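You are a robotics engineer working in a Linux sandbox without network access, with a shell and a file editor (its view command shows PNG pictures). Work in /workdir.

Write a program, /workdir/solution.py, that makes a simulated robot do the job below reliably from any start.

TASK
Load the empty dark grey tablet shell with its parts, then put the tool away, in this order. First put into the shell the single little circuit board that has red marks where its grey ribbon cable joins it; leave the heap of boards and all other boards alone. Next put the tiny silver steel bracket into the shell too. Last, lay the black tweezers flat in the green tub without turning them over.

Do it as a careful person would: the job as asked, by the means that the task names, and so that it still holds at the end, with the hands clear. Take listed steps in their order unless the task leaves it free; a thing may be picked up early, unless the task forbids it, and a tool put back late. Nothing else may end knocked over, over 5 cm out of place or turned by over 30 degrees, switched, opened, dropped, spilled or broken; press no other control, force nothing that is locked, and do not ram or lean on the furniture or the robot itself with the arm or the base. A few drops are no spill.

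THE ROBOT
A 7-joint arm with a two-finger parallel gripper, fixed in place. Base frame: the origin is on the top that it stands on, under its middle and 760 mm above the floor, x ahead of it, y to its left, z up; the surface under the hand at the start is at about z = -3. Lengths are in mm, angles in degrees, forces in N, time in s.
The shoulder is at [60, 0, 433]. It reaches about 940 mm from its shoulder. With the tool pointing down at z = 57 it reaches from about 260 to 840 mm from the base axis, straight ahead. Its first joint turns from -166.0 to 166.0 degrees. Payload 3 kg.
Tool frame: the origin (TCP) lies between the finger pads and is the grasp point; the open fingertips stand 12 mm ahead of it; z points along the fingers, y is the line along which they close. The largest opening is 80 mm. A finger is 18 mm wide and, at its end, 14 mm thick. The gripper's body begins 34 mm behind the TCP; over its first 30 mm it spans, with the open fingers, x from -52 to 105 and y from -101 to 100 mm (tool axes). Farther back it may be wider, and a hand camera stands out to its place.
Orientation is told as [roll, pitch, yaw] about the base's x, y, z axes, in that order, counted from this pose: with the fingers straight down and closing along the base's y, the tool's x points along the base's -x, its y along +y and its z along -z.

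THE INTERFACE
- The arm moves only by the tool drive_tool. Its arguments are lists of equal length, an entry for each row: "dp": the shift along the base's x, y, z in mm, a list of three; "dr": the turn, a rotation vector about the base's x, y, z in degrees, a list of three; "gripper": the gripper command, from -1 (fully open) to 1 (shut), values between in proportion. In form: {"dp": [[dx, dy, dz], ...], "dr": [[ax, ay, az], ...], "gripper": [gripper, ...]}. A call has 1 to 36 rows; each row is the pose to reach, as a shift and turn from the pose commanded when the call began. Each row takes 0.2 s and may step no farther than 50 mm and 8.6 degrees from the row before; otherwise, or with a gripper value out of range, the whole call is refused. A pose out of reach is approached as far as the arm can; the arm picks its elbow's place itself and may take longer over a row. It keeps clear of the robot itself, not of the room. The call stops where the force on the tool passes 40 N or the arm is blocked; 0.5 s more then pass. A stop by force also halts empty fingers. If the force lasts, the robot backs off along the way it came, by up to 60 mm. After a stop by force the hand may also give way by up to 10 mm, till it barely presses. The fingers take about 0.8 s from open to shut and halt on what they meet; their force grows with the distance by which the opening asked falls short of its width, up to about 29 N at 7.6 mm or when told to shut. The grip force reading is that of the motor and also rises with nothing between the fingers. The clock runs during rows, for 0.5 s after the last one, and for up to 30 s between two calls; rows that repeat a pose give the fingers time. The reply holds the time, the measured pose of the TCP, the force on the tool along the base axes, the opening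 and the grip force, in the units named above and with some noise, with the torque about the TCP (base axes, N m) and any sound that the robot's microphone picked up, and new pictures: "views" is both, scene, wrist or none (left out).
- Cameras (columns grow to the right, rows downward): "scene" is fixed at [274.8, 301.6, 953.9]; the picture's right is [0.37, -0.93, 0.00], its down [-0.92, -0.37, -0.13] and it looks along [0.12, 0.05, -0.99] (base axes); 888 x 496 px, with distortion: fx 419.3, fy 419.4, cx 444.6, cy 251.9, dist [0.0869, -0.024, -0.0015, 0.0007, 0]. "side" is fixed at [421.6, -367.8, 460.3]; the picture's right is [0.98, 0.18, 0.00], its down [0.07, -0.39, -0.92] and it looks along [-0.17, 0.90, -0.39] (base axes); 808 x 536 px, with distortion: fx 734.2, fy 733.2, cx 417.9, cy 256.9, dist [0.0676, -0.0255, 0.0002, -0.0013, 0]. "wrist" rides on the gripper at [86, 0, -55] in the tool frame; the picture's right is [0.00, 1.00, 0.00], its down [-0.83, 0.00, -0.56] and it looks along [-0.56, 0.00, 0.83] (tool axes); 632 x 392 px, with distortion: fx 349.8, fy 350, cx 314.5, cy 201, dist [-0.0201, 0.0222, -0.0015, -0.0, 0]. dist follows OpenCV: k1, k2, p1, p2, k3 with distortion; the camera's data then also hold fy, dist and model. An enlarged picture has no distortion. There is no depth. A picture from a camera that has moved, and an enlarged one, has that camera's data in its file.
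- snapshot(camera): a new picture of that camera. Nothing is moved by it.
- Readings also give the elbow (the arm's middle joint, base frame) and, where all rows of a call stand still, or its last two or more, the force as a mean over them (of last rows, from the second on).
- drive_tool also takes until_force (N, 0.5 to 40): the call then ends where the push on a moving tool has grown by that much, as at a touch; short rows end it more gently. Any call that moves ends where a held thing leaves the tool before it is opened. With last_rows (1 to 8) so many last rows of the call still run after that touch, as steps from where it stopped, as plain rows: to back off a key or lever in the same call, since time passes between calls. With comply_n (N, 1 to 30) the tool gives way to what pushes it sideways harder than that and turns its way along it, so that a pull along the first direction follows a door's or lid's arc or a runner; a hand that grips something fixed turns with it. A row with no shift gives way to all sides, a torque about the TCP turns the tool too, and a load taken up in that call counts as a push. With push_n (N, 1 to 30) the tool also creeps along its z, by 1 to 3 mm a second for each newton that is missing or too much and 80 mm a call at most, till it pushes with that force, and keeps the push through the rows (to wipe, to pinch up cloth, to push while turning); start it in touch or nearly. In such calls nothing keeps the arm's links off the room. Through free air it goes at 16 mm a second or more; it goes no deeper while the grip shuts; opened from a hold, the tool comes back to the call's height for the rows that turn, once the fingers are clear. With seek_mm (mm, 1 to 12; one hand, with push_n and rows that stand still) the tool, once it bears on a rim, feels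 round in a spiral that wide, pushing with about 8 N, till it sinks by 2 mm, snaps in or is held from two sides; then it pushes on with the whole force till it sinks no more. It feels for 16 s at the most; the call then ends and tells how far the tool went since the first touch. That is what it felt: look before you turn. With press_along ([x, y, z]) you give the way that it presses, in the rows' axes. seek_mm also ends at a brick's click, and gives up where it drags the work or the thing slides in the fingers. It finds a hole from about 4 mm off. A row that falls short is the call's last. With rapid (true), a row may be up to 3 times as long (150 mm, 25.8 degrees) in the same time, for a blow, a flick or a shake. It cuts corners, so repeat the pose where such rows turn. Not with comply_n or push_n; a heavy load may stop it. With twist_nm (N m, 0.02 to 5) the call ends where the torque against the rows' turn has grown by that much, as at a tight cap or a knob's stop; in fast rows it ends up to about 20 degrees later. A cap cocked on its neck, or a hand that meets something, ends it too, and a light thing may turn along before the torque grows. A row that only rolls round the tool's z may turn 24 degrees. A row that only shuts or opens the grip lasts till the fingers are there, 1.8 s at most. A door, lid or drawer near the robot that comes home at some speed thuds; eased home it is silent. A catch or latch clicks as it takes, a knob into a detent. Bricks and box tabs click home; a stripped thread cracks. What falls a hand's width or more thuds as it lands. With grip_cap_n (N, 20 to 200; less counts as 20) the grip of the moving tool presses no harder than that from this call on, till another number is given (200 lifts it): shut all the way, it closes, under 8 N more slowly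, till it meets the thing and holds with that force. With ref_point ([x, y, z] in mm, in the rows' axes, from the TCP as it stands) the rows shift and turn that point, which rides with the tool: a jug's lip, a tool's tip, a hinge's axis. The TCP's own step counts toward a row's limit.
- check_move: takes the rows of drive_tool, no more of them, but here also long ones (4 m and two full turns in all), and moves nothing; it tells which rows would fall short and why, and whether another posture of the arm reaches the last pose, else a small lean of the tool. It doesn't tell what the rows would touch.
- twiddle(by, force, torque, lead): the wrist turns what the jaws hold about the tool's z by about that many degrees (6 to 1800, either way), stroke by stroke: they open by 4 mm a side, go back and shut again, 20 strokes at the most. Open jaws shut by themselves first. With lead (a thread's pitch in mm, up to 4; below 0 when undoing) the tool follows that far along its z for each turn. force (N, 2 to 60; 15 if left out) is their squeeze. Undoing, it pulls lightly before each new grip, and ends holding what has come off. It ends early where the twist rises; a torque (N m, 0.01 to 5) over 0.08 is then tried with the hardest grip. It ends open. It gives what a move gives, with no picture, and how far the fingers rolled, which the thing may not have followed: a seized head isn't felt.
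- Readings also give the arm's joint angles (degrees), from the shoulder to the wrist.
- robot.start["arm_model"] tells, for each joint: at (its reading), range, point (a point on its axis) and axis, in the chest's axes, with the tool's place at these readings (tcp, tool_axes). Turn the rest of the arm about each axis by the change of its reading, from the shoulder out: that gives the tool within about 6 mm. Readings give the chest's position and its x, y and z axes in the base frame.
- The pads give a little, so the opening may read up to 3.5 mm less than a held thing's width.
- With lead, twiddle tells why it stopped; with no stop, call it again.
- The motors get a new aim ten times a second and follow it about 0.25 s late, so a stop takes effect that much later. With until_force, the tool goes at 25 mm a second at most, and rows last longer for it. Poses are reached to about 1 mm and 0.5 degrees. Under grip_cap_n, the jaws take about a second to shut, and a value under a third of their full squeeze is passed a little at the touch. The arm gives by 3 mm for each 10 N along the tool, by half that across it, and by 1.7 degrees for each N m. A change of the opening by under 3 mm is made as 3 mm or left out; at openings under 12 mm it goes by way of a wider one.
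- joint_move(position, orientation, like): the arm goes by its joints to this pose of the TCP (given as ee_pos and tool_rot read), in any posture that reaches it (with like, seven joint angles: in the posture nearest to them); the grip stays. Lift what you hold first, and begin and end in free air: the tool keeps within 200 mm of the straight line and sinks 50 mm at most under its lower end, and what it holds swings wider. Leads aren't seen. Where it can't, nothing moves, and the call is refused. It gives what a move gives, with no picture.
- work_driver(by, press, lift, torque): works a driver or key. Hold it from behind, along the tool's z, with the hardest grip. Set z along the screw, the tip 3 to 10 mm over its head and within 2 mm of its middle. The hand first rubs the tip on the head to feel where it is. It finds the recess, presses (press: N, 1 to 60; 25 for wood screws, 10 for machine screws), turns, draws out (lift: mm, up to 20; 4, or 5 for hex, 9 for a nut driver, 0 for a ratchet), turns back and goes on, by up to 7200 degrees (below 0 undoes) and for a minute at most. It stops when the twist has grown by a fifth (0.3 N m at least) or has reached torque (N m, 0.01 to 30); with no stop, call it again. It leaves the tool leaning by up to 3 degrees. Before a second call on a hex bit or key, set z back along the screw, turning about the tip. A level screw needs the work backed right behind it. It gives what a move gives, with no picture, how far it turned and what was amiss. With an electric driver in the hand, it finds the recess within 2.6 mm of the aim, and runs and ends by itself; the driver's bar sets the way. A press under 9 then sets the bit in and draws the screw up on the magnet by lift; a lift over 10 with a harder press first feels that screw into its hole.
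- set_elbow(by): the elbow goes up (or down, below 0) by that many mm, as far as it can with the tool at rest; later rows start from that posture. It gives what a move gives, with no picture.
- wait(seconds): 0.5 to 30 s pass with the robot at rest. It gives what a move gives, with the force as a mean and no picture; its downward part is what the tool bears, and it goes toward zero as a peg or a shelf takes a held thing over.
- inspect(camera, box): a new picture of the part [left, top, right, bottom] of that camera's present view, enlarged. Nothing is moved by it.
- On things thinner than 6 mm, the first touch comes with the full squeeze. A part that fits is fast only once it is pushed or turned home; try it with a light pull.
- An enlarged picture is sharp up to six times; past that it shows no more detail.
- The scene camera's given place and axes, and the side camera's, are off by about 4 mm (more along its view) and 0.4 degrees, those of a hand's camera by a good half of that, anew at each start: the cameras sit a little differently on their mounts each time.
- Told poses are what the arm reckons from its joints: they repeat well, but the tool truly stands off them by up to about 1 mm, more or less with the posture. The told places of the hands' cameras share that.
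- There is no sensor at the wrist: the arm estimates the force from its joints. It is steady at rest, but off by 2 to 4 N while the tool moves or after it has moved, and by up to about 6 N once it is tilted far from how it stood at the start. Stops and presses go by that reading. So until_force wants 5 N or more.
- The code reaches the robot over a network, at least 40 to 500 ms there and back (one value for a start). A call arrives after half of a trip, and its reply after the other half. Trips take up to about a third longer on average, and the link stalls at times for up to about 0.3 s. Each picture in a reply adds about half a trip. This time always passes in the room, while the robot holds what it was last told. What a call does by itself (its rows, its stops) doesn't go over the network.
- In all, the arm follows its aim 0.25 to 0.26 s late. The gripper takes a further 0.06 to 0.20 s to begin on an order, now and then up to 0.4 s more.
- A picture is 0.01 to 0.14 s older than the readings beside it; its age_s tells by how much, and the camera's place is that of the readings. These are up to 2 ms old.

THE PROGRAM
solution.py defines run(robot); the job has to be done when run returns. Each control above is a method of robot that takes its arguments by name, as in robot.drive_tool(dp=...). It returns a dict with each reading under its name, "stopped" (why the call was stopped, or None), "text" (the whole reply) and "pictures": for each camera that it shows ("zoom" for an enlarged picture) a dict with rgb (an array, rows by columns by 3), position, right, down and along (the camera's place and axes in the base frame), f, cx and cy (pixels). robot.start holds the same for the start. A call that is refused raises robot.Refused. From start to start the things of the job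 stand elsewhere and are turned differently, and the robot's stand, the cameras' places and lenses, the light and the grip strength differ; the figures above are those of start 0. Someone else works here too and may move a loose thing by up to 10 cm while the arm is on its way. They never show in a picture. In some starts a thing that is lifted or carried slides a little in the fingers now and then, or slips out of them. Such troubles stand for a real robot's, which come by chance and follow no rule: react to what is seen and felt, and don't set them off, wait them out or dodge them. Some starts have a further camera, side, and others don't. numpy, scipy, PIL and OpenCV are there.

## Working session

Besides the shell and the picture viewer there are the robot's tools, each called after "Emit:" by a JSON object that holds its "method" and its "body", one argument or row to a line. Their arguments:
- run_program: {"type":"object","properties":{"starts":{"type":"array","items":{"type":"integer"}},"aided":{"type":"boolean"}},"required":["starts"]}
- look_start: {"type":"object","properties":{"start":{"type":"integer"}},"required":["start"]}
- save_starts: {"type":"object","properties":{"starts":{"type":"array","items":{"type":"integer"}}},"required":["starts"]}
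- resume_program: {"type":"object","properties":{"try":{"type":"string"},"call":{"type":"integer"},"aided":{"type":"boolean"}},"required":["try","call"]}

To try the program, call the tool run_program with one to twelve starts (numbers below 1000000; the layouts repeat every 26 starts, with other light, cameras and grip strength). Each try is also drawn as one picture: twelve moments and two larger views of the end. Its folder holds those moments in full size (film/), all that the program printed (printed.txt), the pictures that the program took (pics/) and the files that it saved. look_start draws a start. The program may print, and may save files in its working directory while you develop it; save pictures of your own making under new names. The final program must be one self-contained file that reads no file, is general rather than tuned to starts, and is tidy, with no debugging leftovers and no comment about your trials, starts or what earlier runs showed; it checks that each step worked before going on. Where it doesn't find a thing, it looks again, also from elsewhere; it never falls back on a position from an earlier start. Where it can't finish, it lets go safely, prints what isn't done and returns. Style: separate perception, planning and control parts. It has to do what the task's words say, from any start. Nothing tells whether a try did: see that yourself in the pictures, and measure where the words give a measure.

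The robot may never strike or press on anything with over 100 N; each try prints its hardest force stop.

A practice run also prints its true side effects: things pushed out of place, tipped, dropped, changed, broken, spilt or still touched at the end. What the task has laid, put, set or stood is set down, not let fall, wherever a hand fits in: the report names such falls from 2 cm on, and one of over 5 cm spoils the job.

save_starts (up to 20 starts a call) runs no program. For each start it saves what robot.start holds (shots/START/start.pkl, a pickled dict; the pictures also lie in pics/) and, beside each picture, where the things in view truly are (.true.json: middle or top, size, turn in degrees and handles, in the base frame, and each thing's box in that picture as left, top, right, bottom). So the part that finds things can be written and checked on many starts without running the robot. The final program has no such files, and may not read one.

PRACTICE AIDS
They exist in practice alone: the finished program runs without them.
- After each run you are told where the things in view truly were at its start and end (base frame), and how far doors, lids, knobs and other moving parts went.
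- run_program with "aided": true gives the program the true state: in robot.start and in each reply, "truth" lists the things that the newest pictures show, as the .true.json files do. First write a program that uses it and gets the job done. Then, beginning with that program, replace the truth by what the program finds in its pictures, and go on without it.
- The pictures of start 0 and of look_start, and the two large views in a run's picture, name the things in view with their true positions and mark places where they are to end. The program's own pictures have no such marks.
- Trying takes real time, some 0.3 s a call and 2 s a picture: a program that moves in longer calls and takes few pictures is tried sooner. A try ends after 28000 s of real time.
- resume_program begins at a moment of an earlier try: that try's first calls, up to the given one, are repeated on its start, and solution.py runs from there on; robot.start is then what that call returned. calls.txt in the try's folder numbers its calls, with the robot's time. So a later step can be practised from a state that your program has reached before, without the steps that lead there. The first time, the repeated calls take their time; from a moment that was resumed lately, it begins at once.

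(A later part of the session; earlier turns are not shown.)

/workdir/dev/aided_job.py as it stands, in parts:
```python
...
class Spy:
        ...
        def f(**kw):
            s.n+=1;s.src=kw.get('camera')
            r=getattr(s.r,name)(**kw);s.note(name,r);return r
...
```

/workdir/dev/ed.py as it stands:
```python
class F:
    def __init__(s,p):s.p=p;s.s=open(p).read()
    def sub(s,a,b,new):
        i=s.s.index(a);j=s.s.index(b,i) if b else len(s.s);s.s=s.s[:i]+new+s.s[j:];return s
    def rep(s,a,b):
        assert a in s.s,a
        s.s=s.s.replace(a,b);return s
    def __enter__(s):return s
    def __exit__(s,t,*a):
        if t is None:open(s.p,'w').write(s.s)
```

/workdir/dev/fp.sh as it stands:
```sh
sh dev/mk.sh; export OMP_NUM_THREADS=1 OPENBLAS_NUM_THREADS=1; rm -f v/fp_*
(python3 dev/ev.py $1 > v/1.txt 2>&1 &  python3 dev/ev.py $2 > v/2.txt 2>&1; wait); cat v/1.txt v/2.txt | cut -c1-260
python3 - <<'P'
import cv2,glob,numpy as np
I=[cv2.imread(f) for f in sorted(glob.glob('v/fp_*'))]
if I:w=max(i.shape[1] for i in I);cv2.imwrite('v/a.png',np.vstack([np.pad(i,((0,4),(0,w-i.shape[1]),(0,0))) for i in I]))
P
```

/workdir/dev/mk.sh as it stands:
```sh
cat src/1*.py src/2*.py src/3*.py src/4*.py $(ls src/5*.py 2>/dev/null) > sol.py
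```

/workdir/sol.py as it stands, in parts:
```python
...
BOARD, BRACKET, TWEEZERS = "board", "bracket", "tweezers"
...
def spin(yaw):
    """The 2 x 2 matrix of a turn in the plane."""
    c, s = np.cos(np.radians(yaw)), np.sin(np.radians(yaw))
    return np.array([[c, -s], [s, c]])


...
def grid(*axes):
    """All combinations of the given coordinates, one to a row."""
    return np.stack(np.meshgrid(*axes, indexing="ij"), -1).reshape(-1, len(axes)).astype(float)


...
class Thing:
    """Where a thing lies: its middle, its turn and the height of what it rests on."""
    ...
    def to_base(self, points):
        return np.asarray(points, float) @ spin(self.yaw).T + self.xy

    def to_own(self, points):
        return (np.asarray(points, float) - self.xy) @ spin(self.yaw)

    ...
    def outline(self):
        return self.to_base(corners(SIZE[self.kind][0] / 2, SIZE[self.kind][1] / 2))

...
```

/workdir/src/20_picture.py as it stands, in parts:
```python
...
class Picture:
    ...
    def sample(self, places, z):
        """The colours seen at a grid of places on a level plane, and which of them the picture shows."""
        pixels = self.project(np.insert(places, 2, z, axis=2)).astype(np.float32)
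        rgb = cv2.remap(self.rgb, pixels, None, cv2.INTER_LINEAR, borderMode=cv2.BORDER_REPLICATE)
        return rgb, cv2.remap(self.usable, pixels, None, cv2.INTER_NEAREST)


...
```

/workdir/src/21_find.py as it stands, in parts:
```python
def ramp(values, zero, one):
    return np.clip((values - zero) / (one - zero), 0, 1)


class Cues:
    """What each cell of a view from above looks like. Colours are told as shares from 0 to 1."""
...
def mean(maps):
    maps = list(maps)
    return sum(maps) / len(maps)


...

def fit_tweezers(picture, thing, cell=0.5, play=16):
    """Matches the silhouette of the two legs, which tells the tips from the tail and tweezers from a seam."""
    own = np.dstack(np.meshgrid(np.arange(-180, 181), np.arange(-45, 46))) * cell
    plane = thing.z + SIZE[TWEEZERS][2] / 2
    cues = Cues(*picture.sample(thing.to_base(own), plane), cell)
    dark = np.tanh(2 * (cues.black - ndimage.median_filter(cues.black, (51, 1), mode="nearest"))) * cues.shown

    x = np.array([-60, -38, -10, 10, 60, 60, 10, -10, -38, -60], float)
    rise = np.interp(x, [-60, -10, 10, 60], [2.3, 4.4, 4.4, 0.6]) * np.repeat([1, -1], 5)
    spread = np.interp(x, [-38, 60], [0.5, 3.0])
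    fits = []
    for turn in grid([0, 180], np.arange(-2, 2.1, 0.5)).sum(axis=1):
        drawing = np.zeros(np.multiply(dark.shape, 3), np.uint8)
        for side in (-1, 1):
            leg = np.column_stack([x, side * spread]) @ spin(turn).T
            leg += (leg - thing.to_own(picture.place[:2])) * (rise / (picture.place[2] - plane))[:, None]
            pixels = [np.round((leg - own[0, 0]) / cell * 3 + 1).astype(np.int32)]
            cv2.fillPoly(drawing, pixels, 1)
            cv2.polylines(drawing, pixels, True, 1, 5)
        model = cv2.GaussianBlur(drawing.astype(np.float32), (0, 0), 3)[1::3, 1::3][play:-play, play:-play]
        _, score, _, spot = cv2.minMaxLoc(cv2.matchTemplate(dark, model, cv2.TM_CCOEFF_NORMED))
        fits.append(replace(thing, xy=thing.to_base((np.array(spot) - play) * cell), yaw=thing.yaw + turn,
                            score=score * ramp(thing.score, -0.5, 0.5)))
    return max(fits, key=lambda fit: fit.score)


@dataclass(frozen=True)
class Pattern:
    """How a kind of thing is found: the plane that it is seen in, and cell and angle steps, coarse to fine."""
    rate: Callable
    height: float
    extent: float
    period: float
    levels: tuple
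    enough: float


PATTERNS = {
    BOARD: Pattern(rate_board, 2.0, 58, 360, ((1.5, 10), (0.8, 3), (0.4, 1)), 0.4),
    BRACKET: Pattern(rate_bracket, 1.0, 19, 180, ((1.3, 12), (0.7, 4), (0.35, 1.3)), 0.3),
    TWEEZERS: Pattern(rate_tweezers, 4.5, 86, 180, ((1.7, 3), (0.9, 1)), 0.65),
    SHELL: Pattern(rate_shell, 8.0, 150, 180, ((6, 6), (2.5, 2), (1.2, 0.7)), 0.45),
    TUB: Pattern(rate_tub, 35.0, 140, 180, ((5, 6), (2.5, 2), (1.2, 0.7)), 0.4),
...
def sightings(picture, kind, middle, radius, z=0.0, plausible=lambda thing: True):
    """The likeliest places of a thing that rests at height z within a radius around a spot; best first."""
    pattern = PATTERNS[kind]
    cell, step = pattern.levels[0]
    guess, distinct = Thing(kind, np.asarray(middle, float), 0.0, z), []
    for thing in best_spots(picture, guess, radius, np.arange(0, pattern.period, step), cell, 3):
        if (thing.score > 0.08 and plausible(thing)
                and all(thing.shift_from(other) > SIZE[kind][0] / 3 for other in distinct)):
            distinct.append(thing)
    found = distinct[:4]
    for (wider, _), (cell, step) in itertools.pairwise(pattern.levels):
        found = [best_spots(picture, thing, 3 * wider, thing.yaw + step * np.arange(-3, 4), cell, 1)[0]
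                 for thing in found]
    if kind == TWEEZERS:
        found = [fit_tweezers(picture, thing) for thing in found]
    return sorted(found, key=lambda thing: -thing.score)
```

View /workdir/v/a.png

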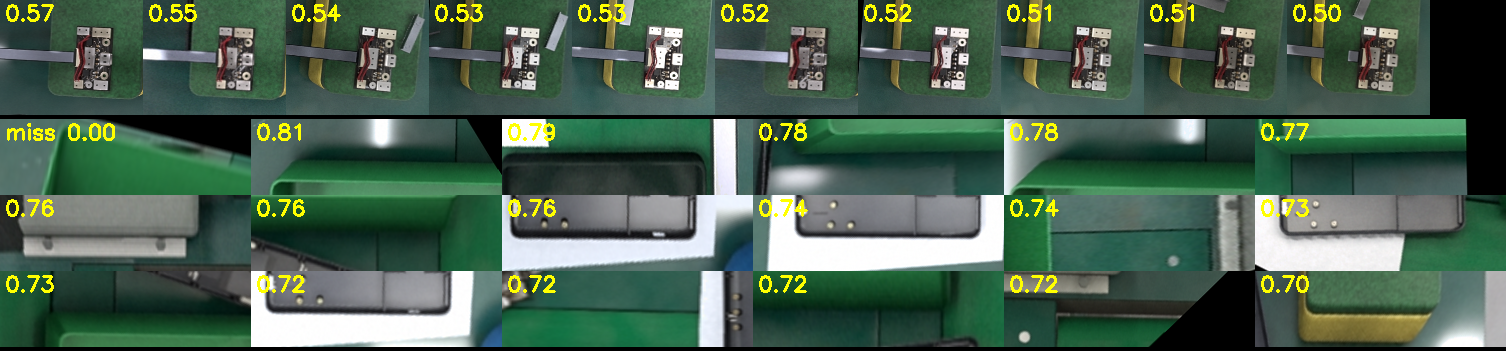

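```bash
cd /workdir && python3 - <<'E'
import sys;sys.path.insert(0,'dev')
from ed import F
with F('src/21_find.py') as f:
    f.rep("Pattern(rate_bracket, 1.0, 19,","Pattern(rate_bracket, 1.0, 27,")
    f.rep("(0.4, 1)), 0.4)","(0.4, 1)), 0.6)")
    f.rep('''    x = np.array([-60, -38''','''    flanks = np.dstack([cues.light, 2 * cues.over_red, 2 * cues.over_blue])[[29, -30], 60:-60]
    alike = ramp(np.abs(flanks[0] - flanks[1]).max(axis=1), 0.6, 0.25).mean()

    x = np.array([-60, -38''')
    f.rep("score=score * ramp(thing.score, -0.5, 0.5)","score=score * ramp(thing.score, -0.6, 0.6) * ramp(alike, -1.2, 0.6)")
E
bash dev/fp.sh "close BRACKET TWEEZERS SHAKER SPONGE" "survey TWEEZERS"
```

```text
bracket 40 good 37 [0.62 0.66 0.89 0.96 0.97] err [0.17 0.56 1.66 2.91 4.13] false [0.   0.31 0.59 0.73 0.8 ] 0.46s 38 008s2:41+0.50-0.00 008s2:43+0.35 008s2:61+0.67 008s8:29+0.54 008s8:31+0.60 008s8:48+0.72 009s32:46+0.39 009s32:48+0.54 009s32:65+0.38 009s35:
tweezers 23 good 23 [0.44 0.55 0.72 0.86 0.9 ] err [1.19 1.31 2.49 3.98 4.72] false [0.12 0.18 0.45 0.56 0.64] 0.84s 5 008s2:63-0.64 009s43:50-0.44 009s45:50-0.61 009s49:50-0.64 009s51:63-0.55
screw shaker 76 good 0 None err None false [0.   0.   0.   0.43 0.68] 0.08s 2 009s35:50+0.65 009s45:29+0.68
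sponge 76 good 24 [0.45 0.49 0.55 0.66 0.72] err [0.87 1.81 3.49 8.6  9.4 ] false [0.   0.   0.14 0.26 0.53] 0.24s 6 008s2:41+0.33 008s8:48-0.00 009s35:48+0.47 009s50:48-0.00 009s51:42+0.53 009s51:63+0.38
tweezers 45 good 28 [0.59 0.63 0.88 0.95 0.95] err [1.22 1.63 3.88 8.15 9.36] false [0.28 0.43 0.54 0.71 0.76] 2.70s 15 008s2:6+0.66 008s8:4+0.72 008s8:6+0.68 009s32:0+0.65 009s35:0+0.76 009s39:0-0.00 009s39:6+0.68 009s39:20+0.71 009s42:0+0.68 009s43:0+0.68
```

View /workdir/v/a.png

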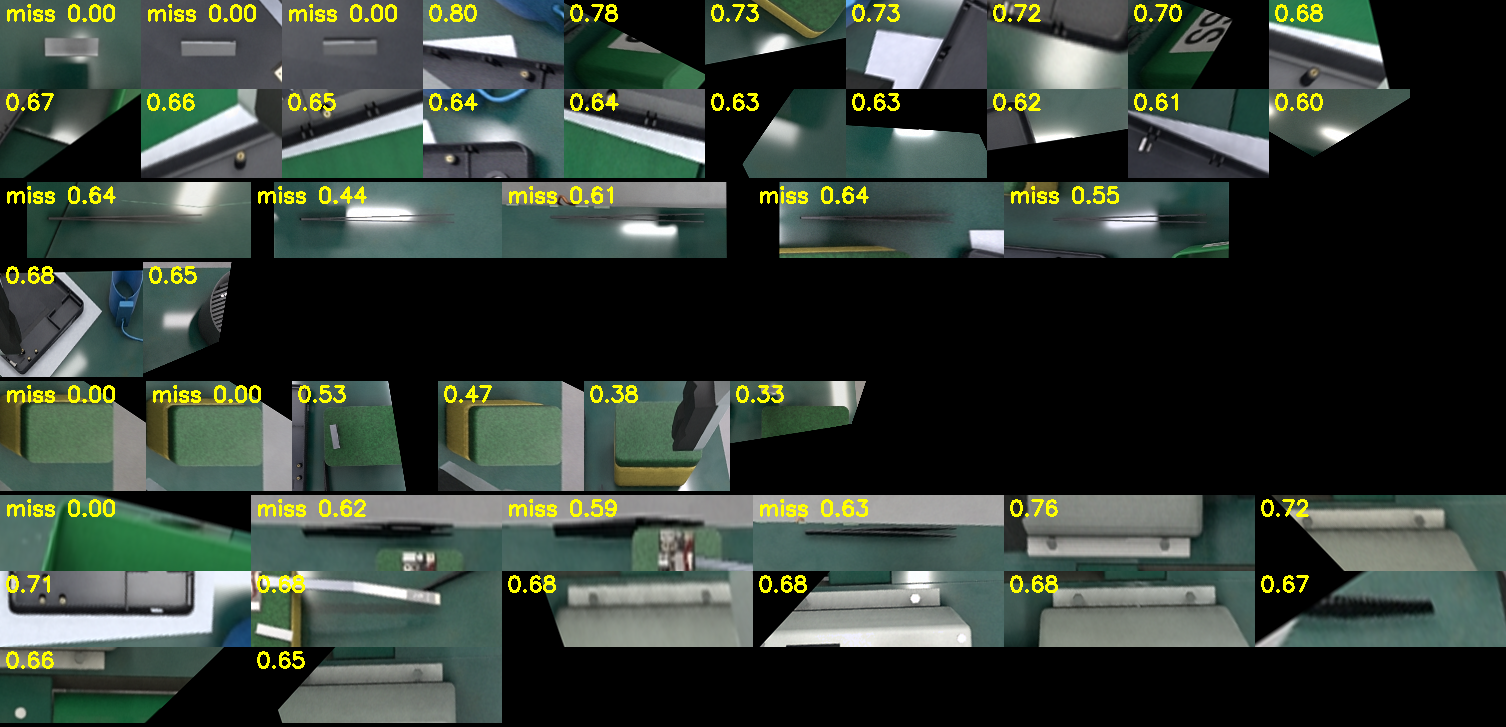

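```bash
cd /workdir && python3 - <<'E'
import sys;sys.path.insert(0,'dev')
from ed import F
with F('src/21_find.py') as f:
    f.sub("def fit_tweezers","@dataclass(frozen=True)\nclass Pattern",'''class Closeup:
    """A fine view from above in a thing's own axes, against which drawings of the thing are matched."""

    def __init__(self, picture, thing, half_size, cell):
        self.thing, self.cell = thing, cell
        self.plane = thing.z + PATTERNS[thing.kind].height
        own = np.dstack(np.meshgrid(*(np.arange(-half, half + cell / 2, cell) for half in half_size)))
        self.corner = own[0, 0]
        self.cues = Cues(*picture.sample(thing.to_base(own), self.plane), cell)

    def draw(self, shapes, stroke):
        drawing = np.zeros(np.multiply(self.cues.shown.shape, 3), np.uint8)
        for shape in shapes:
            pixels = [np.round((shape - self.corner) / self.cell * 3 + 1).astype(np.int32)]
            cv2.fillPoly(drawing, pixels, 1)
            cv2.polylines(drawing, pixels, True, 1, stroke)
        return cv2.GaussianBlur(drawing.astype(np.float32), (0, 0), 3)[1::3, 1::3]

    def match(self, seen, drawing, turns, play):
        """The thing, shifted and turned to where its drawing fits best; the score tells how well."""
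        fits, cells = [], round(play / self.cell)
        for turn in turns:
            likeness = cv2.matchTemplate(seen, drawing(turn)[cells:-cells, cells:-cells], cv2.TM_CCOEFF_NORMED)
            _, score, _, spot = cv2.minMaxLoc(likeness)
            xy = self.thing.to_base((np.array(spot) - cells) * self.cell)
            fits.append(replace(self.thing, xy=xy, yaw=self.thing.yaw + turn, score=score))
        return max(fits, key=lambda fit: fit.score)


def confirm_bracket(picture, thing):
    """Matches the sharp outline, which tells the bracket from a lamp's reflection or a corner of paper."""
    view = Closeup(picture, thing, (20, 11), 0.35)

    def detail(layer):
        around = ndimage.gaussian_filter(layer * view.cues.shown, 4) / (ndimage.gaussian_filter(view.cues.shown, 4) + 1e-6)
        rest = (layer - around) * view.cues.shown
        return np.tanh(rest / (2 * rest.std() + 1e-6))

    def drawing(turn):
        return detail(view.draw([Thing(BRACKET, np.zeros(2), turn).outline()], 1))

    fit = view.match(detail(view.cues.steel), drawing, np.arange(-6, 7), 3)
    return replace(fit, score=fit.score * ramp(thing.score, -1.2, 0.6))


def confirm_tweezers(picture, thing):
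    """Matches the silhouette of the two legs, which tells the tips from the tail and tweezers from a seam."""
    view = Closeup(picture, thing, (90, 22.5), 0.5)
    cues = view.cues
    x = np.array([-60, -38, -10, 10, 60, 60, 10, -10, -38, -60], float)
    rise = np.interp(x, [-60, -10, 10, 60], [2.3, 4.4, 4.4, 0.6]) * np.repeat([1, -1], 5)
    spread = np.interp(x, [-38, 60], [0.5, 3.0])

    def drawing(turn):
        legs = [np.column_stack([x, side * spread]) @ spin(turn).T for side in (-1, 1)]
        parallax = rise[:, None] / (picture.place[2] - view.plane)
        return view.draw([leg + (leg - thing.to_own(picture.place[:2])) * parallax for leg in legs], 5)

    dark = np.tanh(2 * (cues.black - ndimage.median_filter(cues.black, (51, 1), mode="nearest"))) * cues.shown
    fit = view.match(dark, drawing, grid([0, 180], np.arange(-2, 2.1, 0.5)).sum(axis=1), 8)
    flanks = np.dstack([cues.light, 2 * cues.over_red, 2 * cues.over_blue])[[29, -30], 60:-60]
    alike = ramp(np.abs(flanks[0] - flanks[1]).max(axis=1), 0.6, 0.25) * ramp(flanks[..., 1].min(axis=0), 0, 0.3)
    return replace(fit, score=fit.score * ramp(thing.score, -0.6, 0.6) * ramp(alike.mean(), -1.2, 0.5))


''')
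    f.rep("    enough: float\n","    enough: float\n    confirm: Callable = lambda picture, thing: thing\n")
    f.rep("((1.3, 12), (0.7, 4), (0.35, 1.3)), 0.3)","((1.3, 12), (0.7, 4)), 0.55, confirm_bracket)")
    f.rep("((1.7, 3), (0.9, 1)), 0.65)","((1.7, 3), (0.9, 1)), 0.6, confirm_tweezers)")
    f.rep('''    if kind == TWEEZERS:
        found = [fit_tweezers(picture, thing) for thing in found]
    return sorted(found, key''','''    return sorted((pattern.confirm(picture, thing) for thing in found), key''')
    f.rep("distinct[:4]","distinct[:6]")
    f.rep("thing.score > 0.08","thing.score > 0.05")
E
bash dev/fp.sh "close BRACKET TWEEZERS" "survey TWEEZERS"
```

```text
bracket 40 good 37 [0.39 0.45 0.69 0.86 0.88] err [0.24 0.7  1.61 2.8  4.33] false [0.19 0.23 0.37 0.56 0.65] 0.53s 11 008s2:41-0.00 008s2:43-0.45 008s2:61-0.39 009s32:48-0.49 009s35:29-0.54 009s39:46+0.65 009s42:43-0.00 009s42:63-0.00 009s46:31+0.56 009s49:31
tweezers 23 good 23 [0.44 0.55 0.72 0.86 0.9 ] err [1.19 1.31 2.49 3.98 4.72] false [0.13 0.16 0.47 0.55 0.56] 1.18s 3 009s43:50-0.44 009s45:50-0.58 009s51:63-0.55
tweezers 45 good 28 [0.52 0.66 0.88 0.95 0.95] err [1.22 1.63 3.88 8.15 9.36] false [0.36 0.44 0.54 0.66 0.69] 3.12s 11 008s2:4+0.60 008s2:6+0.69 008s8:4+0.60 008s8:6+0.68 009s35:4+0.61 009s39:0-0.00 009s39:6+0.61 FLIP009s45:4 009s45:4-0.52 009s46:0+0.60
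```

View /workdir/v/a.png

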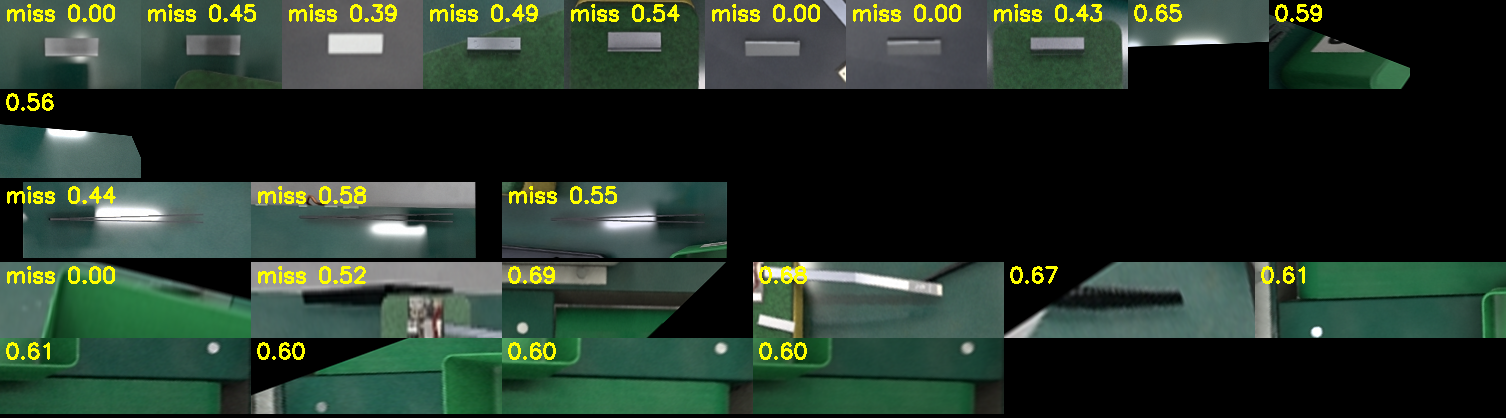

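```bash
cd /workdir && ls . src dev && cat src/10_model.py src/20_picture.py
```

```text
.:
dev
pics
runs
shots
sol.py
solution.py
src
start0
v

dev:
aided_job.py
data.py
ds.py
e.py
ed.py
edit1.py
ev.py
fp.sh
lib0.py
mk.sh
mont.py
plan_all.py
spy.py
summ.py
t1.py
t2.py
t3.py
t4.py

src:
10_model.py
20_picture.py
21_find.py
30_plan.py
40_control.py
"""Loads the tablet shell with the marked board and the bracket, then lays the tweezers in the tub.

Parts: things and geometry, perception, planning, control, and the job that ties them together.
Lengths are in mm, angles in degrees, forces in N, places in the robot's base frame.
"""
import itertools
from dataclasses import dataclass, replace
from functools import cached_property
from typing import Callable

import cv2
import numpy as np
from scipy import ndimage, optimize
from scipy.spatial.transform import Rotation

# ======================================================================================
# Things and geometry
# ======================================================================================

BOARD, BRACKET, TWEEZERS = "board", "bracket", "tweezers"
SHELL, TUB, SPONGE, SHAKER, CONSOLE = "shell", "tub", "sponge", "screw shaker", "belt console"

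# Length along the thing's own x, width and height. The board's x runs along its ribbon,
# that of the tweezers towards their tips.
SIZE = {
    BOARD: (26, 44, 3.5), BRACKET: (26, 8, 3), TWEEZERS: (120, 7, 9), SHELL: (236, 146, 9),
    TUB: (190, 100, 35), SPONGE: (92, 67, 32), SHAKER: (110, 110, 30), CONSOLE: (208, 146, 58),
}
RIBBON_LENGTH, RIBBON_WIDTH = 132, 8
FLOOR = {SHELL: 3.0, TUB: 2.0, SPONGE: 32.0}                      # height at which they bear a load
FLAT = {SHELL: (72, 60), TUB: (84, 38), SPONGE: (41, 27)}         # half sizes of the level part
SHELL_INSIDE = (108, 62)
STOP_BUTTON = (56, -36)


def spin(yaw):
    """The 2 x 2 matrix of a turn in the plane."""
    c, s = np.cos(np.radians(yaw)), np.sin(np.radians(yaw))
    return np.array([[c, -s], [s, c]])


def heading(vector):
    return float(np.degrees(np.arctan2(vector[1], vector[0])))


def wrap(angle, period=360.0):
    return (angle + period / 2) % period - period / 2


def corners(half_x, half_y):
    return np.array([[1, 1], [-1, 1], [-1, -1], [1, -1]]) * [half_x, half_y]


def grid(*axes):
    """All combinations of the given coordinates, one to a row."""
    return np.stack(np.meshgrid(*axes, indexing="ij"), -1).reshape(-1, len(axes)).astype(float)


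@dataclass(frozen=True, eq=False)
class Thing:
    """Where a thing lies: its middle, its turn and the height of what it rests on."""
    kind: str
    xy: np.ndarray
    yaw: float
    z: float = 0.0
    score: float = 0.0

    def to_base(self, points):
        return np.asarray(points, float) @ spin(self.yaw).T + self.xy

    def to_own(self, points):
        return (np.asarray(points, float) - self.xy) @ spin(self.yaw)

    def covers(self, points, margin=0.0):
        return bool(np.all(np.abs(self.to_own(points)) <= np.array(SIZE[self.kind][:2]) / 2 + margin))

    def outline(self):
        return self.to_base(corners(SIZE[self.kind][0] / 2, SIZE[self.kind][1] / 2))

    def shift_from(self, other):
        """How far a corner of this sighting lies from the nearest corner of the other, at most."""
        gaps = np.linalg.norm(self.outline()[:, None] - other.outline()[None], axis=2)
        return float(gaps.min(axis=1).max())


@dataclass(frozen=True, eq=False)
class Pose:
    """A pose of the hand. Hand axes: x the way the camera faces, y across the fingers, z up."""
    at: np.ndarray
    yaw: float
    pitch: float = 0.0
    roll: float = 0.0

    @property
    def turn(self):
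        return Rotation.from_euler("xyz", [self.roll, self.pitch, self.yaw], degrees=True)

    def shifted(self, by):
        return replace(self, at=self.at + by)

    def raised(self, by):
        return self.shifted([0, 0, by])

    def at_height(self, z):
        return self.raised(z - self.at[2])


# ======================================================================================
# Perception
# ======================================================================================

PAD_EDGES = np.array([[-9, 10.5, -10], [-9, 10.5, 6.4], [-9, 1.5, 14.5]])   # hand axes, y from the pad's face
FINGER_HULL = np.vstack([grid([-10, 10], [-3, 17], [-14, 5]), grid([-13, 13], [-3, 34], [22])])


def colour_cast(rgb):
    """The tint, as a factor for each colour, of the nearly grey parts of a picture."""
    pixels = np.asarray(rgb, np.float32)[::2, ::2].reshape(-1, 3)
    pixels = pixels[(pixels.min(axis=1) > 90) & (pixels.max(axis=1) < 240)]
    tints, cast = pixels / pixels[:, 1:2], np.ones(3, np.float32)
    for tolerance in (0.16, 0.1, 0.07):
        grey = tints[np.abs(tints - cast).max(axis=1) < tolerance]
        if len(grey) > 100:
            cast = np.median(grey, axis=0)
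    return cast


class Picture:
    """A camera's picture with its geometry. `offset` corrects the camera's told place."""

    def __init__(self, data, cast=1.0, offset=0.0):
        rgb = np.asarray(data["rgb"], np.float32)
        self.rgb = np.where(rgb > 248, rgb, np.minimum(rgb / cast, 255))
        self.usable = np.ones(self.rgb.shape[:2], np.float32)
        self.usable[:2] = 0
        self.place = np.asarray(data["position"], float) + offset
        self.axes = np.array([data["right"], data["down"], data["along"]], float)
        self.focal = np.array([data["f"], data.get("fy", data["f"])], float)
        self.centre = np.array([data["cx"], data["cy"]], float)
        self.distortion = np.asarray(data.get("dist", np.zeros(5)), float)

    def project(self, points):
        """The pixels at which points appear; far off the picture for those out of view."""
        local = (np.asarray(points, float) - self.place) @ self.axes.T
        x, y = (np.clip(local[..., i] / np.maximum(local[..., 2], 1e-6), -1.5, 1.5) for i in (0, 1))
        k1, k2, p1, p2, k3 = self.distortion
        r2 = x * x + y * y
        gain = 1 + r2 * (k1 + r2 * (k2 + r2 * k3))
        bent = np.stack([x * gain + 2 * p1 * x * y + p2 * (r2 + 2 * x * x),
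                         y * gain + 2 * p2 * x * y + p1 * (r2 + 2 * y * y)], axis=-1)
        return bent * self.focal + self.centre

    def aim(self):
        """The spot of the bench in the middle of the picture."""
        return (self.place - self.axes[2] * self.place[2] / self.axes[2, 2])[:2]

    def hide(self, points):
        """Marks the part of the picture that a body with these corners covers as unusable."""
        cv2.fillConvexPoly(self.usable, cv2.convexHull(self.project(points).astype(np.int32)), 0)

    def sample(self, places, z):
        """The colours seen at a grid of places on a level plane, and which of them the picture shows."""
        pixels = self.project(np.insert(places, 2, z, axis=2)).astype(np.float32)
        rgb = cv2.remap(self.rgb, pixels, None, cv2.INTER_LINEAR, borderMode=cv2.BORDER_REPLICATE)
        return rgb, cv2.remap(self.usable, pixels, None, cv2.INTER_NEAREST)


def on_fingers(points, pose, opening):
    """Points given for one finger, in the base frame for each of the two."""
    return [pose.turn.apply((points + [0, opening / 2, 0]) * [1, side, 1]) + pose.at for side in (1, -1)]


def find_mount_error(data, pose, opening):
    """How far the wrist camera sits from its told place, in hand axes, from where it shows the pads."""
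    picture = Picture(data)
    light = np.log(picture.rgb.mean(axis=2) + 20)
    pads, seen = on_fingers(PAD_EDGES, pose, opening), []
    for pad in pads:
        upper, corner, lower = picture.project(pad)
        wedge = np.zeros((61, 61), np.float32)
        cv2.fillConvexPoly(wedge, np.int32([4 * (upper - corner), (0, 0), 4 * (lower - corner)]) + 30, 1)
        edges = ndimage.gaussian_filter(wedge, 3) - ndimage.gaussian_filter(wedge, 0.8)
        match = cv2.filter2D(light, -1, edges - np.abs(edges) * edges.sum() / np.abs(edges).sum())
        rows, columns = np.indices(match.shape)
        match[np.hypot(columns - corner[0], rows - corner[1]) > 32] = -np.inf
        seen.append(np.unravel_index(match.argmax(), match.shape)[::-1])

    def misfit(error):
        return (picture.project([pad[1] - pose.turn.apply(error) for pad in pads]) - seen).ravel()

    fit = optimize.least_squares(misfit, np.zeros(3))
    return fit.x if np.abs(fit.fun).max() < 5 else np.zeros(3)
```

```bash
cd /workdir && cat src/21_find.py
```

```text
def ramp(values, zero, one):
    return np.clip((values - zero) / (one - zero), 0, 1)


class Cues:
    """What each cell of a view from above looks like. Colours are told as shares from 0 to 1."""

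    def __init__(self, rgb, shown, cell):
        self.shown, self.cell = shown, cell
        red, self.light, blue = np.log(rgb + 8).transpose(2, 0, 1).copy()
        self.over_red, self.over_blue = self.light - red, self.light - blue     # the lead of green

    @cached_property
    def neutral(self):
        return ramp(np.abs(self.over_red), 0.18, 0.09) * ramp(np.abs(self.over_blue + 0.04), 0.24, 0.14)

    @cached_property
    def dark_grey(self):
        return self.neutral * ramp(self.light, 5.2, 5.0) * ramp(self.light, 3.5, 4.0)

    @cached_property
    def cream(self):
        return ramp(self.light, 4.9, 5.15) * ramp(self.over_red, 0.12, 0.06) * (1 - self.yellow)

    @cached_property
    def leaf_green(self):
        """The green of the tub and the sponge, as against the bluish green of the mat and the belt."""
        hue = ramp(self.over_blue - self.over_red / 2, -0.03, 0.04) * ramp(self.over_red, 0.1, 0.2)
        return hue * ramp(self.over_blue, 0.14, 0.22) * ramp(self.light, 3.6, 4.0)

    @cached_property
    def yellow(self):
        return ramp(self.over_blue, 0.3, 0.5) * ramp(np.abs(self.over_red + 0.1), 0.3, 0.2)

    @cached_property
    def red(self):
        return ramp(self.over_red + np.maximum(self.over_blue, 0), -0.05, -0.35)

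    @cached_property
    def edge(self):
        size = 2 * max(1, round(1.5 / self.cell)) + 1
        layers = cv2.GaussianBlur(np.dstack([self.light, 2 * self.over_red, 2 * self.over_blue]), (3, 3), 0.7)
        steps = cv2.morphologyEx(layers, cv2.MORPH_GRADIENT, np.ones((size, size))).max(axis=2)
        return ramp(steps, 0.15, 0.6)

    @cached_property
    def open_ground(self):
        """Green or light: what the tweezers can be seen against."""
        return np.maximum(ramp(self.over_red, 0.06, 0.14) * ramp(self.light, 3.7, 4.0), ramp(self.light, 4.7, 4.9))

    @cached_property
    def steel(self):
        return np.minimum(self.light, 5.3) - np.clip(self.over_red, 0, 0.5) - np.clip(self.over_blue, 0, 0.4)

    @cached_property
    def black(self):
        return -np.minimum(self.light, 5.0) - np.clip(self.over_red, 0, 0.3) * 1.5 - ramp(self.light, 4.7, 5.1) * 0.3


class Boxes:
    """Means of a cue over a box, for a thing with the given turn at each spot of a square grid."""

    def __init__(self, cues, yaw, spots):
        self.cues, self.cell, self.spots = cues, cues.cell, spots
        self.middle = len(cues.shown) // 2
        self.turn = cv2.getRotationMatrix2D((self.middle, self.middle), yaw, 1)
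        self.turned, self.means = {}, {}

    def _sum(self, cue, size):
        if cue not in self.turned:
            layer = getattr(self.cues, cue) * self.cues.shown
            self.turned[cue] = cv2.warpAffine(layer, self.turn, layer.shape)
        return cv2.blur(self.turned[cue], size, anchor=(0, 0))

    def __call__(self, cue, x, y, unseen=np.nan):
        """The box spans x and y in the thing's axes; `unseen` stands in where the picture lacks it."""
        size = tuple(max(1, round(abs(high - low) / self.cell)) for low, high in (x, y))
        key = (cue, size, unseen)
        if key not in self.means:
            share = self._sum("shown", size)
            self.means[key] = np.where(share > 0.5, self._sum(cue, size) / (share + 1e-6), np.float32(unseen))
        left, top = (self.middle - self.spots + round((sum(span) / self.cell - cells + 1) / 2)
                     for span, cells in zip((x, y), size))
        return self.means[key][top:top + 2 * self.spots + 1, left:left + 2 * self.spots + 1]


def borders(kind, inner, outer, share=0.8):
    """Strips along the four sides of a thing, between two distances from its outline."""
    a, b = SIZE[kind][0] / 2, SIZE[kind][1] / 2
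    return ([((s * (a + inner), s * (a + outer)), (-share * b, share * b)) for s in (1, -1)]
            + [((-share * a, share * a), (s * (b + inner), s * (b + outer))) for s in (1, -1)])


def mean(maps):
    maps = list(maps)
    return sum(maps) / len(maps)


def rate_slab(box, kind, colour, beyond):
    """High where a colour fills the thing's outline, ends there in edges and is absent beyond it."""
    fill = mean(box(colour, *strip, unseen=0.5) for strip in borders(kind, -SIZE[kind][1] / 3, 0))
    spills = np.array([box(colour, *strip, unseen=0.4) for strip in borders(kind, *beyond)])
    edges = mean(box("edge", *strip, unseen=0.2) for strip in borders(kind, -2, 1))
    return (fill - 0.6 * spills.mean(axis=0) - 0.4 * spills.max(axis=0)) * (0.4 + 0.6 * edges)


def rate_shell(box):
    return rate_slab(box, SHELL, "dark_grey", (0, 16))


def rate_tub(box):
    return rate_slab(box, TUB, "leaf_green", (15, 45))


def rate_sponge(box):
    return rate_slab(box, SPONGE, "leaf_green", (0, 14))


def rate_shaker(box):
    fill = np.minimum(box("neutral", (-52, 52), (-18, 18)), box("neutral", (-18, 18), (-52, 52)))
    light = box("light", (-38, 38), (-38, 38))
    spill = mean(box("neutral", *strip, unseen=0.3) * ramp(box("light", *strip, unseen=0) - light, 0.5, 0.2)
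                 for strip in borders(SHAKER, 0, 30, share=0.5))
    return (fill - spill) * ramp(light, 4.9, 4.7) * ramp(box("edge", (-32, 32), (-32, 32)), 0, 0.2)


def rate_console(box):
    x, y = STOP_BUTTON
    collar, button = (box(colour, (x - r, x + r), (y - r, y + r)) for colour, r in (("yellow", 25), ("red", 50)))
    display = 1 - box("cream", (32, 88), (18, 46), unseen=0.5)
    top = mean(box("cream", *strip, unseen=0.6) for strip in borders(CONSOLE, -14, 0))
    return np.tanh(4 * collar) * ramp(button, 0.01, 0.05) * display * top


BOARD_PADS = [((-12, -2.5), (15.2, 21.5)), ((5.3, 12), (15.6, 21.5)), ((-13, -6.2), (-4.2, 4.2)),
              ((-0.7, 5.5), (-7.5, 7.5)), ((-11.7, 1.1), (-21.5, -15.2)), ((3.5, 12), (-21.4, -15.8))]
BOARD_GAPS = [((-4.5, 5), (8, 15)), ((-4.5, 5), (-15, -8)), ((-6, -1), (-8, 8)),
              ((-13, -5), (4.5, 8)), ((-13, -5), (-8, -4.5))]


def rate_board(box):
    """Light pads on a dark base, red marks along the ribbon's side, and no other boards around."""
    dark = mean(box("light", *gap) for gap in BOARD_GAPS)
    pads = np.tanh([1.2 * (box("light", *pad) - dark) for pad in BOARD_PADS])
    pads = (pads.mean(axis=0) + pads.min(axis=0)) / 2
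    marks = np.minimum(box("red", (6, 11), (0, 15)), box("red", (5, 10), (-14, 0)))
    marks = marks - box("red", (-13, 2), (-22, 22))
    clutter = mean(box("edge", *strip, unseen=0.3) for strip in borders(BOARD, 4, 30, share=1.5))
    return np.maximum(pads + 0.3, 0) * np.tanh(4 * marks) * ramp(clutter, 0.6, 0.35)


def rate_bracket(box):
    """An even, colourless bar that stands out from what lies beside it on all sides."""
    halves = [(-12.5, 0), (0, 12.5)]
    inside = [box("steel", half, (-3.5, 3.5)) for half in halves]
    steps = np.array([bar - box("steel", x, y) for bar, half, end in zip(inside, halves, (-1, 1))
                      for x, y in ((half, (4.5, 8)), (half, (-8, -4.5)), ((13 * end, 17 * end), (-3.5, 3.5)))])
    hidden = np.isnan(steps)
    steps = np.tanh(1.5 * np.where(hidden, np.nansum(steps, axis=0) / 6, steps))
    on_white = mean(box("cream", *strip) for strip in borders(BRACKET, 3, 12)) > 0.9
    steps *= np.where(on_white, -2, 1)
    colourless = box("neutral", (-11, 11), (-2.5, 2.5))
    return (steps.mean(axis=0) + steps.min(axis=0)) / 2 * colourless * (hidden.sum(axis=0) <= 2)


def rate_tweezers(box):
    """A dark line on open ground that does not go on beyond its two ends."""
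    def ridge(start):
        line, *flanks = (box("black", (start, start + 20), y) for y in ((-2.5, 2.5), (4.5, 9.5), (-9.5, -4.5)))
        return np.tanh(4 * (line - np.fmax(*flanks)))

    parts = np.array([ridge(start) for start in range(-60, 60, 20)])
    beyond = np.fmax(np.fmax(ridge(-86), ridge(66)), 0)
    ground = np.fmin(box("open_ground", (-60, 60), (5, 15)), box("open_ground", (-60, 60), (-15, -5)))
    return (0.8 * parts.mean(axis=0) + 0.2 * parts.min(axis=0) - 0.6 * beyond) * ramp(ground, 0.3, 0.8)


class Closeup:
    """A fine view from above in a thing's own axes, against which drawings of the thing are matched."""

    def __init__(self, picture, thing, half_size, cell):
        self.thing, self.cell = thing, cell
        self.plane = thing.z + PATTERNS[thing.kind].height
        own = np.dstack(np.meshgrid(*(np.arange(-half, half + cell / 2, cell) for half in half_size)))
        self.corner = own[0, 0]
        self.cues = Cues(*picture.sample(thing.to_base(own), self.plane), cell)

    def draw(self, shapes, stroke):
        drawing = np.zeros(np.multiply(self.cues.shown.shape, 3), np.uint8)
        for shape in shapes:
            pixels = [np.round((shape - self.corner) / self.cell * 3 + 1).astype(np.int32)]
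            cv2.fillPoly(drawing, pixels, 1)
            cv2.polylines(drawing, pixels, True, 1, stroke)
        return cv2.GaussianBlur(drawing.astype(np.float32), (0, 0), 3)[1::3, 1::3]

    def match(self, seen, drawing, turns, play):
        """The thing, shifted and turned to where its drawing fits best; the score tells how well."""
        fits, cells = [], round(play / self.cell)
        for turn in turns:
            likeness = cv2.matchTemplate(seen, drawing(turn)[cells:-cells, cells:-cells], cv2.TM_CCOEFF_NORMED)
            _, score, _, spot = cv2.minMaxLoc(likeness)
            xy = self.thing.to_base((np.array(spot) - cells) * self.cell)
            fits.append(replace(self.thing, xy=xy, yaw=self.thing.yaw + turn, score=score))
        return max(fits, key=lambda fit: fit.score)


def confirm_bracket(picture, thing):
    """Matches the sharp outline, which tells the bracket from a lamp's reflection or a corner of paper."""
    view = Closeup(picture, thing, (20, 11), 0.35)

    def detail(layer):
        around = ndimage.gaussian_filter(layer * view.cues.shown, 4) / (ndimage.gaussian_filter(view.cues.shown, 4) + 1e-6)
        rest = (layer - around) * view.cues.shown
        return np.tanh(rest / (2 * rest.std() + 1e-6))

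    def drawing(turn):
        return detail(view.draw([Thing(BRACKET, np.zeros(2), turn).outline()], 1))

    fit = view.match(detail(view.cues.steel), drawing, np.arange(-6, 7), 3)
    return replace(fit, score=fit.score * ramp(thing.score, -1.2, 0.6))


def confirm_tweezers(picture, thing):
    """Matches the silhouette of the two legs, which tells the tips from the tail and tweezers from a seam."""
    view = Closeup(picture, thing, (90, 22.5), 0.5)
    cues = view.cues
    x = np.array([-60, -38, -10, 10, 60, 60, 10, -10, -38, -60], float)
    rise = np.interp(x, [-60, -10, 10, 60], [2.3, 4.4, 4.4, 0.6]) * np.repeat([1, -1], 5)
    spread = np.interp(x, [-38, 60], [0.5, 3.0])

    def drawing(turn):
        legs = [np.column_stack([x, side * spread]) @ spin(turn).T for side in (-1, 1)]
        parallax = rise[:, None] / (picture.place[2] - view.plane)
        return view.draw([leg + (leg - thing.to_own(picture.place[:2])) * parallax for leg in legs], 5)

    dark = np.tanh(2 * (cues.black - ndimage.median_filter(cues.black, (51, 1), mode="nearest"))) * cues.shown
    fit = view.match(dark, drawing, grid([0, 180], np.arange(-2, 2.1, 0.5)).sum(axis=1), 8)
    flanks = np.dstack([cues.light, 2 * cues.over_red, 2 * cues.over_blue])[[29, -30], 60:-60]
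    alike = ramp(np.abs(flanks[0] - flanks[1]).max(axis=1), 0.6, 0.25) * ramp(flanks[..., 1].min(axis=0), 0, 0.3)
    return replace(fit, score=fit.score * ramp(thing.score, -0.6, 0.6) * ramp(alike.mean(), -1.2, 0.5))


@dataclass(frozen=True)
class Pattern:
    """How a kind of thing is found: the plane that it is seen in, and cell and angle steps, coarse to fine."""
    rate: Callable
    height: float
    extent: float
    period: float
    levels: tuple
    enough: float
    confirm: Callable = lambda picture, thing: thing


PATTERNS = {
    BOARD: Pattern(rate_board, 2.0, 58, 360, ((1.5, 10), (0.8, 3), (0.4, 1)), 0.6),
    BRACKET: Pattern(rate_bracket, 1.0, 27, 180, ((1.3, 12), (0.7, 4)), 0.55, confirm_bracket),
    TWEEZERS: Pattern(rate_tweezers, 4.5, 86, 180, ((1.7, 3), (0.9, 1)), 0.6, confirm_tweezers),
    SHELL: Pattern(rate_shell, 8.0, 150, 180, ((6, 6), (2.5, 2), (1.2, 0.7)), 0.45),
    TUB: Pattern(rate_tub, 35.0, 140, 180, ((5, 6), (2.5, 2), (1.2, 0.7)), 0.4),
    SPONGE: Pattern(rate_sponge, 32.0, 66, 180, ((3.5, 10), (1.5, 3), (0.8, 1)), 0.3),
    SHAKER: Pattern(rate_shaker, 25.0, 100, 90, ((2.5, 45), (2, 45)), 0.6),
    CONSOLE: Pattern(rate_console, 58.0, 130, 360, ((6, 8), (3, 2.5)), 0.4),
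}


def best_spots(picture, guess, radius, yaws, cell, count):
    """For each turn, the best few places for the thing within a radius around the guess; best first."""
    pattern, spots = PATTERNS[guess.kind], int(np.ceil(radius / cell))
    cells = spots + int(pattern.extent / cell) + 3
    around = np.dstack(np.meshgrid(*[np.arange(-cells, cells + 1)] * 2)) * cell
    cues = Cues(*picture.sample(guess.xy + around, guess.z + pattern.height), cell)
    outside = np.hypot(*(np.indices((2 * spots + 1,) * 2) - spots)) > spots + 0.5
    found = []
    for yaw in yaws:
        scores = np.nan_to_num(pattern.rate(Boxes(cues, float(yaw), spots)), nan=-1).astype(np.float32)
        scores[outside] = -1
        for _ in range(count):
            _, score, _, spot = cv2.minMaxLoc(scores)
            xy = guess.xy + spin(yaw) @ (np.array(spot) - spots) * cell
            found.append(replace(guess, xy=xy, yaw=float(yaw), score=score))
            cv2.circle(scores, spot, int(pattern.extent / 2 / cell), -1, -1)
    return sorted(found, key=lambda thing: -thing.score)


def sightings(picture, kind, middle, radius, z=0.0, plausible=lambda thing: True):
    """The likeliest places of a thing that rests at height z within a radius around a spot; best first."""
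    pattern = PATTERNS[kind]
    cell, step = pattern.levels[0]
    guess, distinct = Thing(kind, np.asarray(middle, float), 0.0, z), []
    for thing in best_spots(picture, guess, radius, np.arange(0, pattern.period, step), cell, 3):
        if (thing.score > 0.05 and plausible(thing)
                and all(thing.shift_from(other) > SIZE[kind][0] / 3 for other in distinct)):
            distinct.append(thing)
    found = distinct[:6]
    for (wider, _), (cell, step) in itertools.pairwise(pattern.levels):
        found = [best_spots(picture, thing, 3 * wider, thing.yaw + step * np.arange(-3, 4), cell, 1)[0]
                 for thing in found]
    return sorted((pattern.confirm(picture, thing) for thing in found), key=lambda thing: -thing.score)
```

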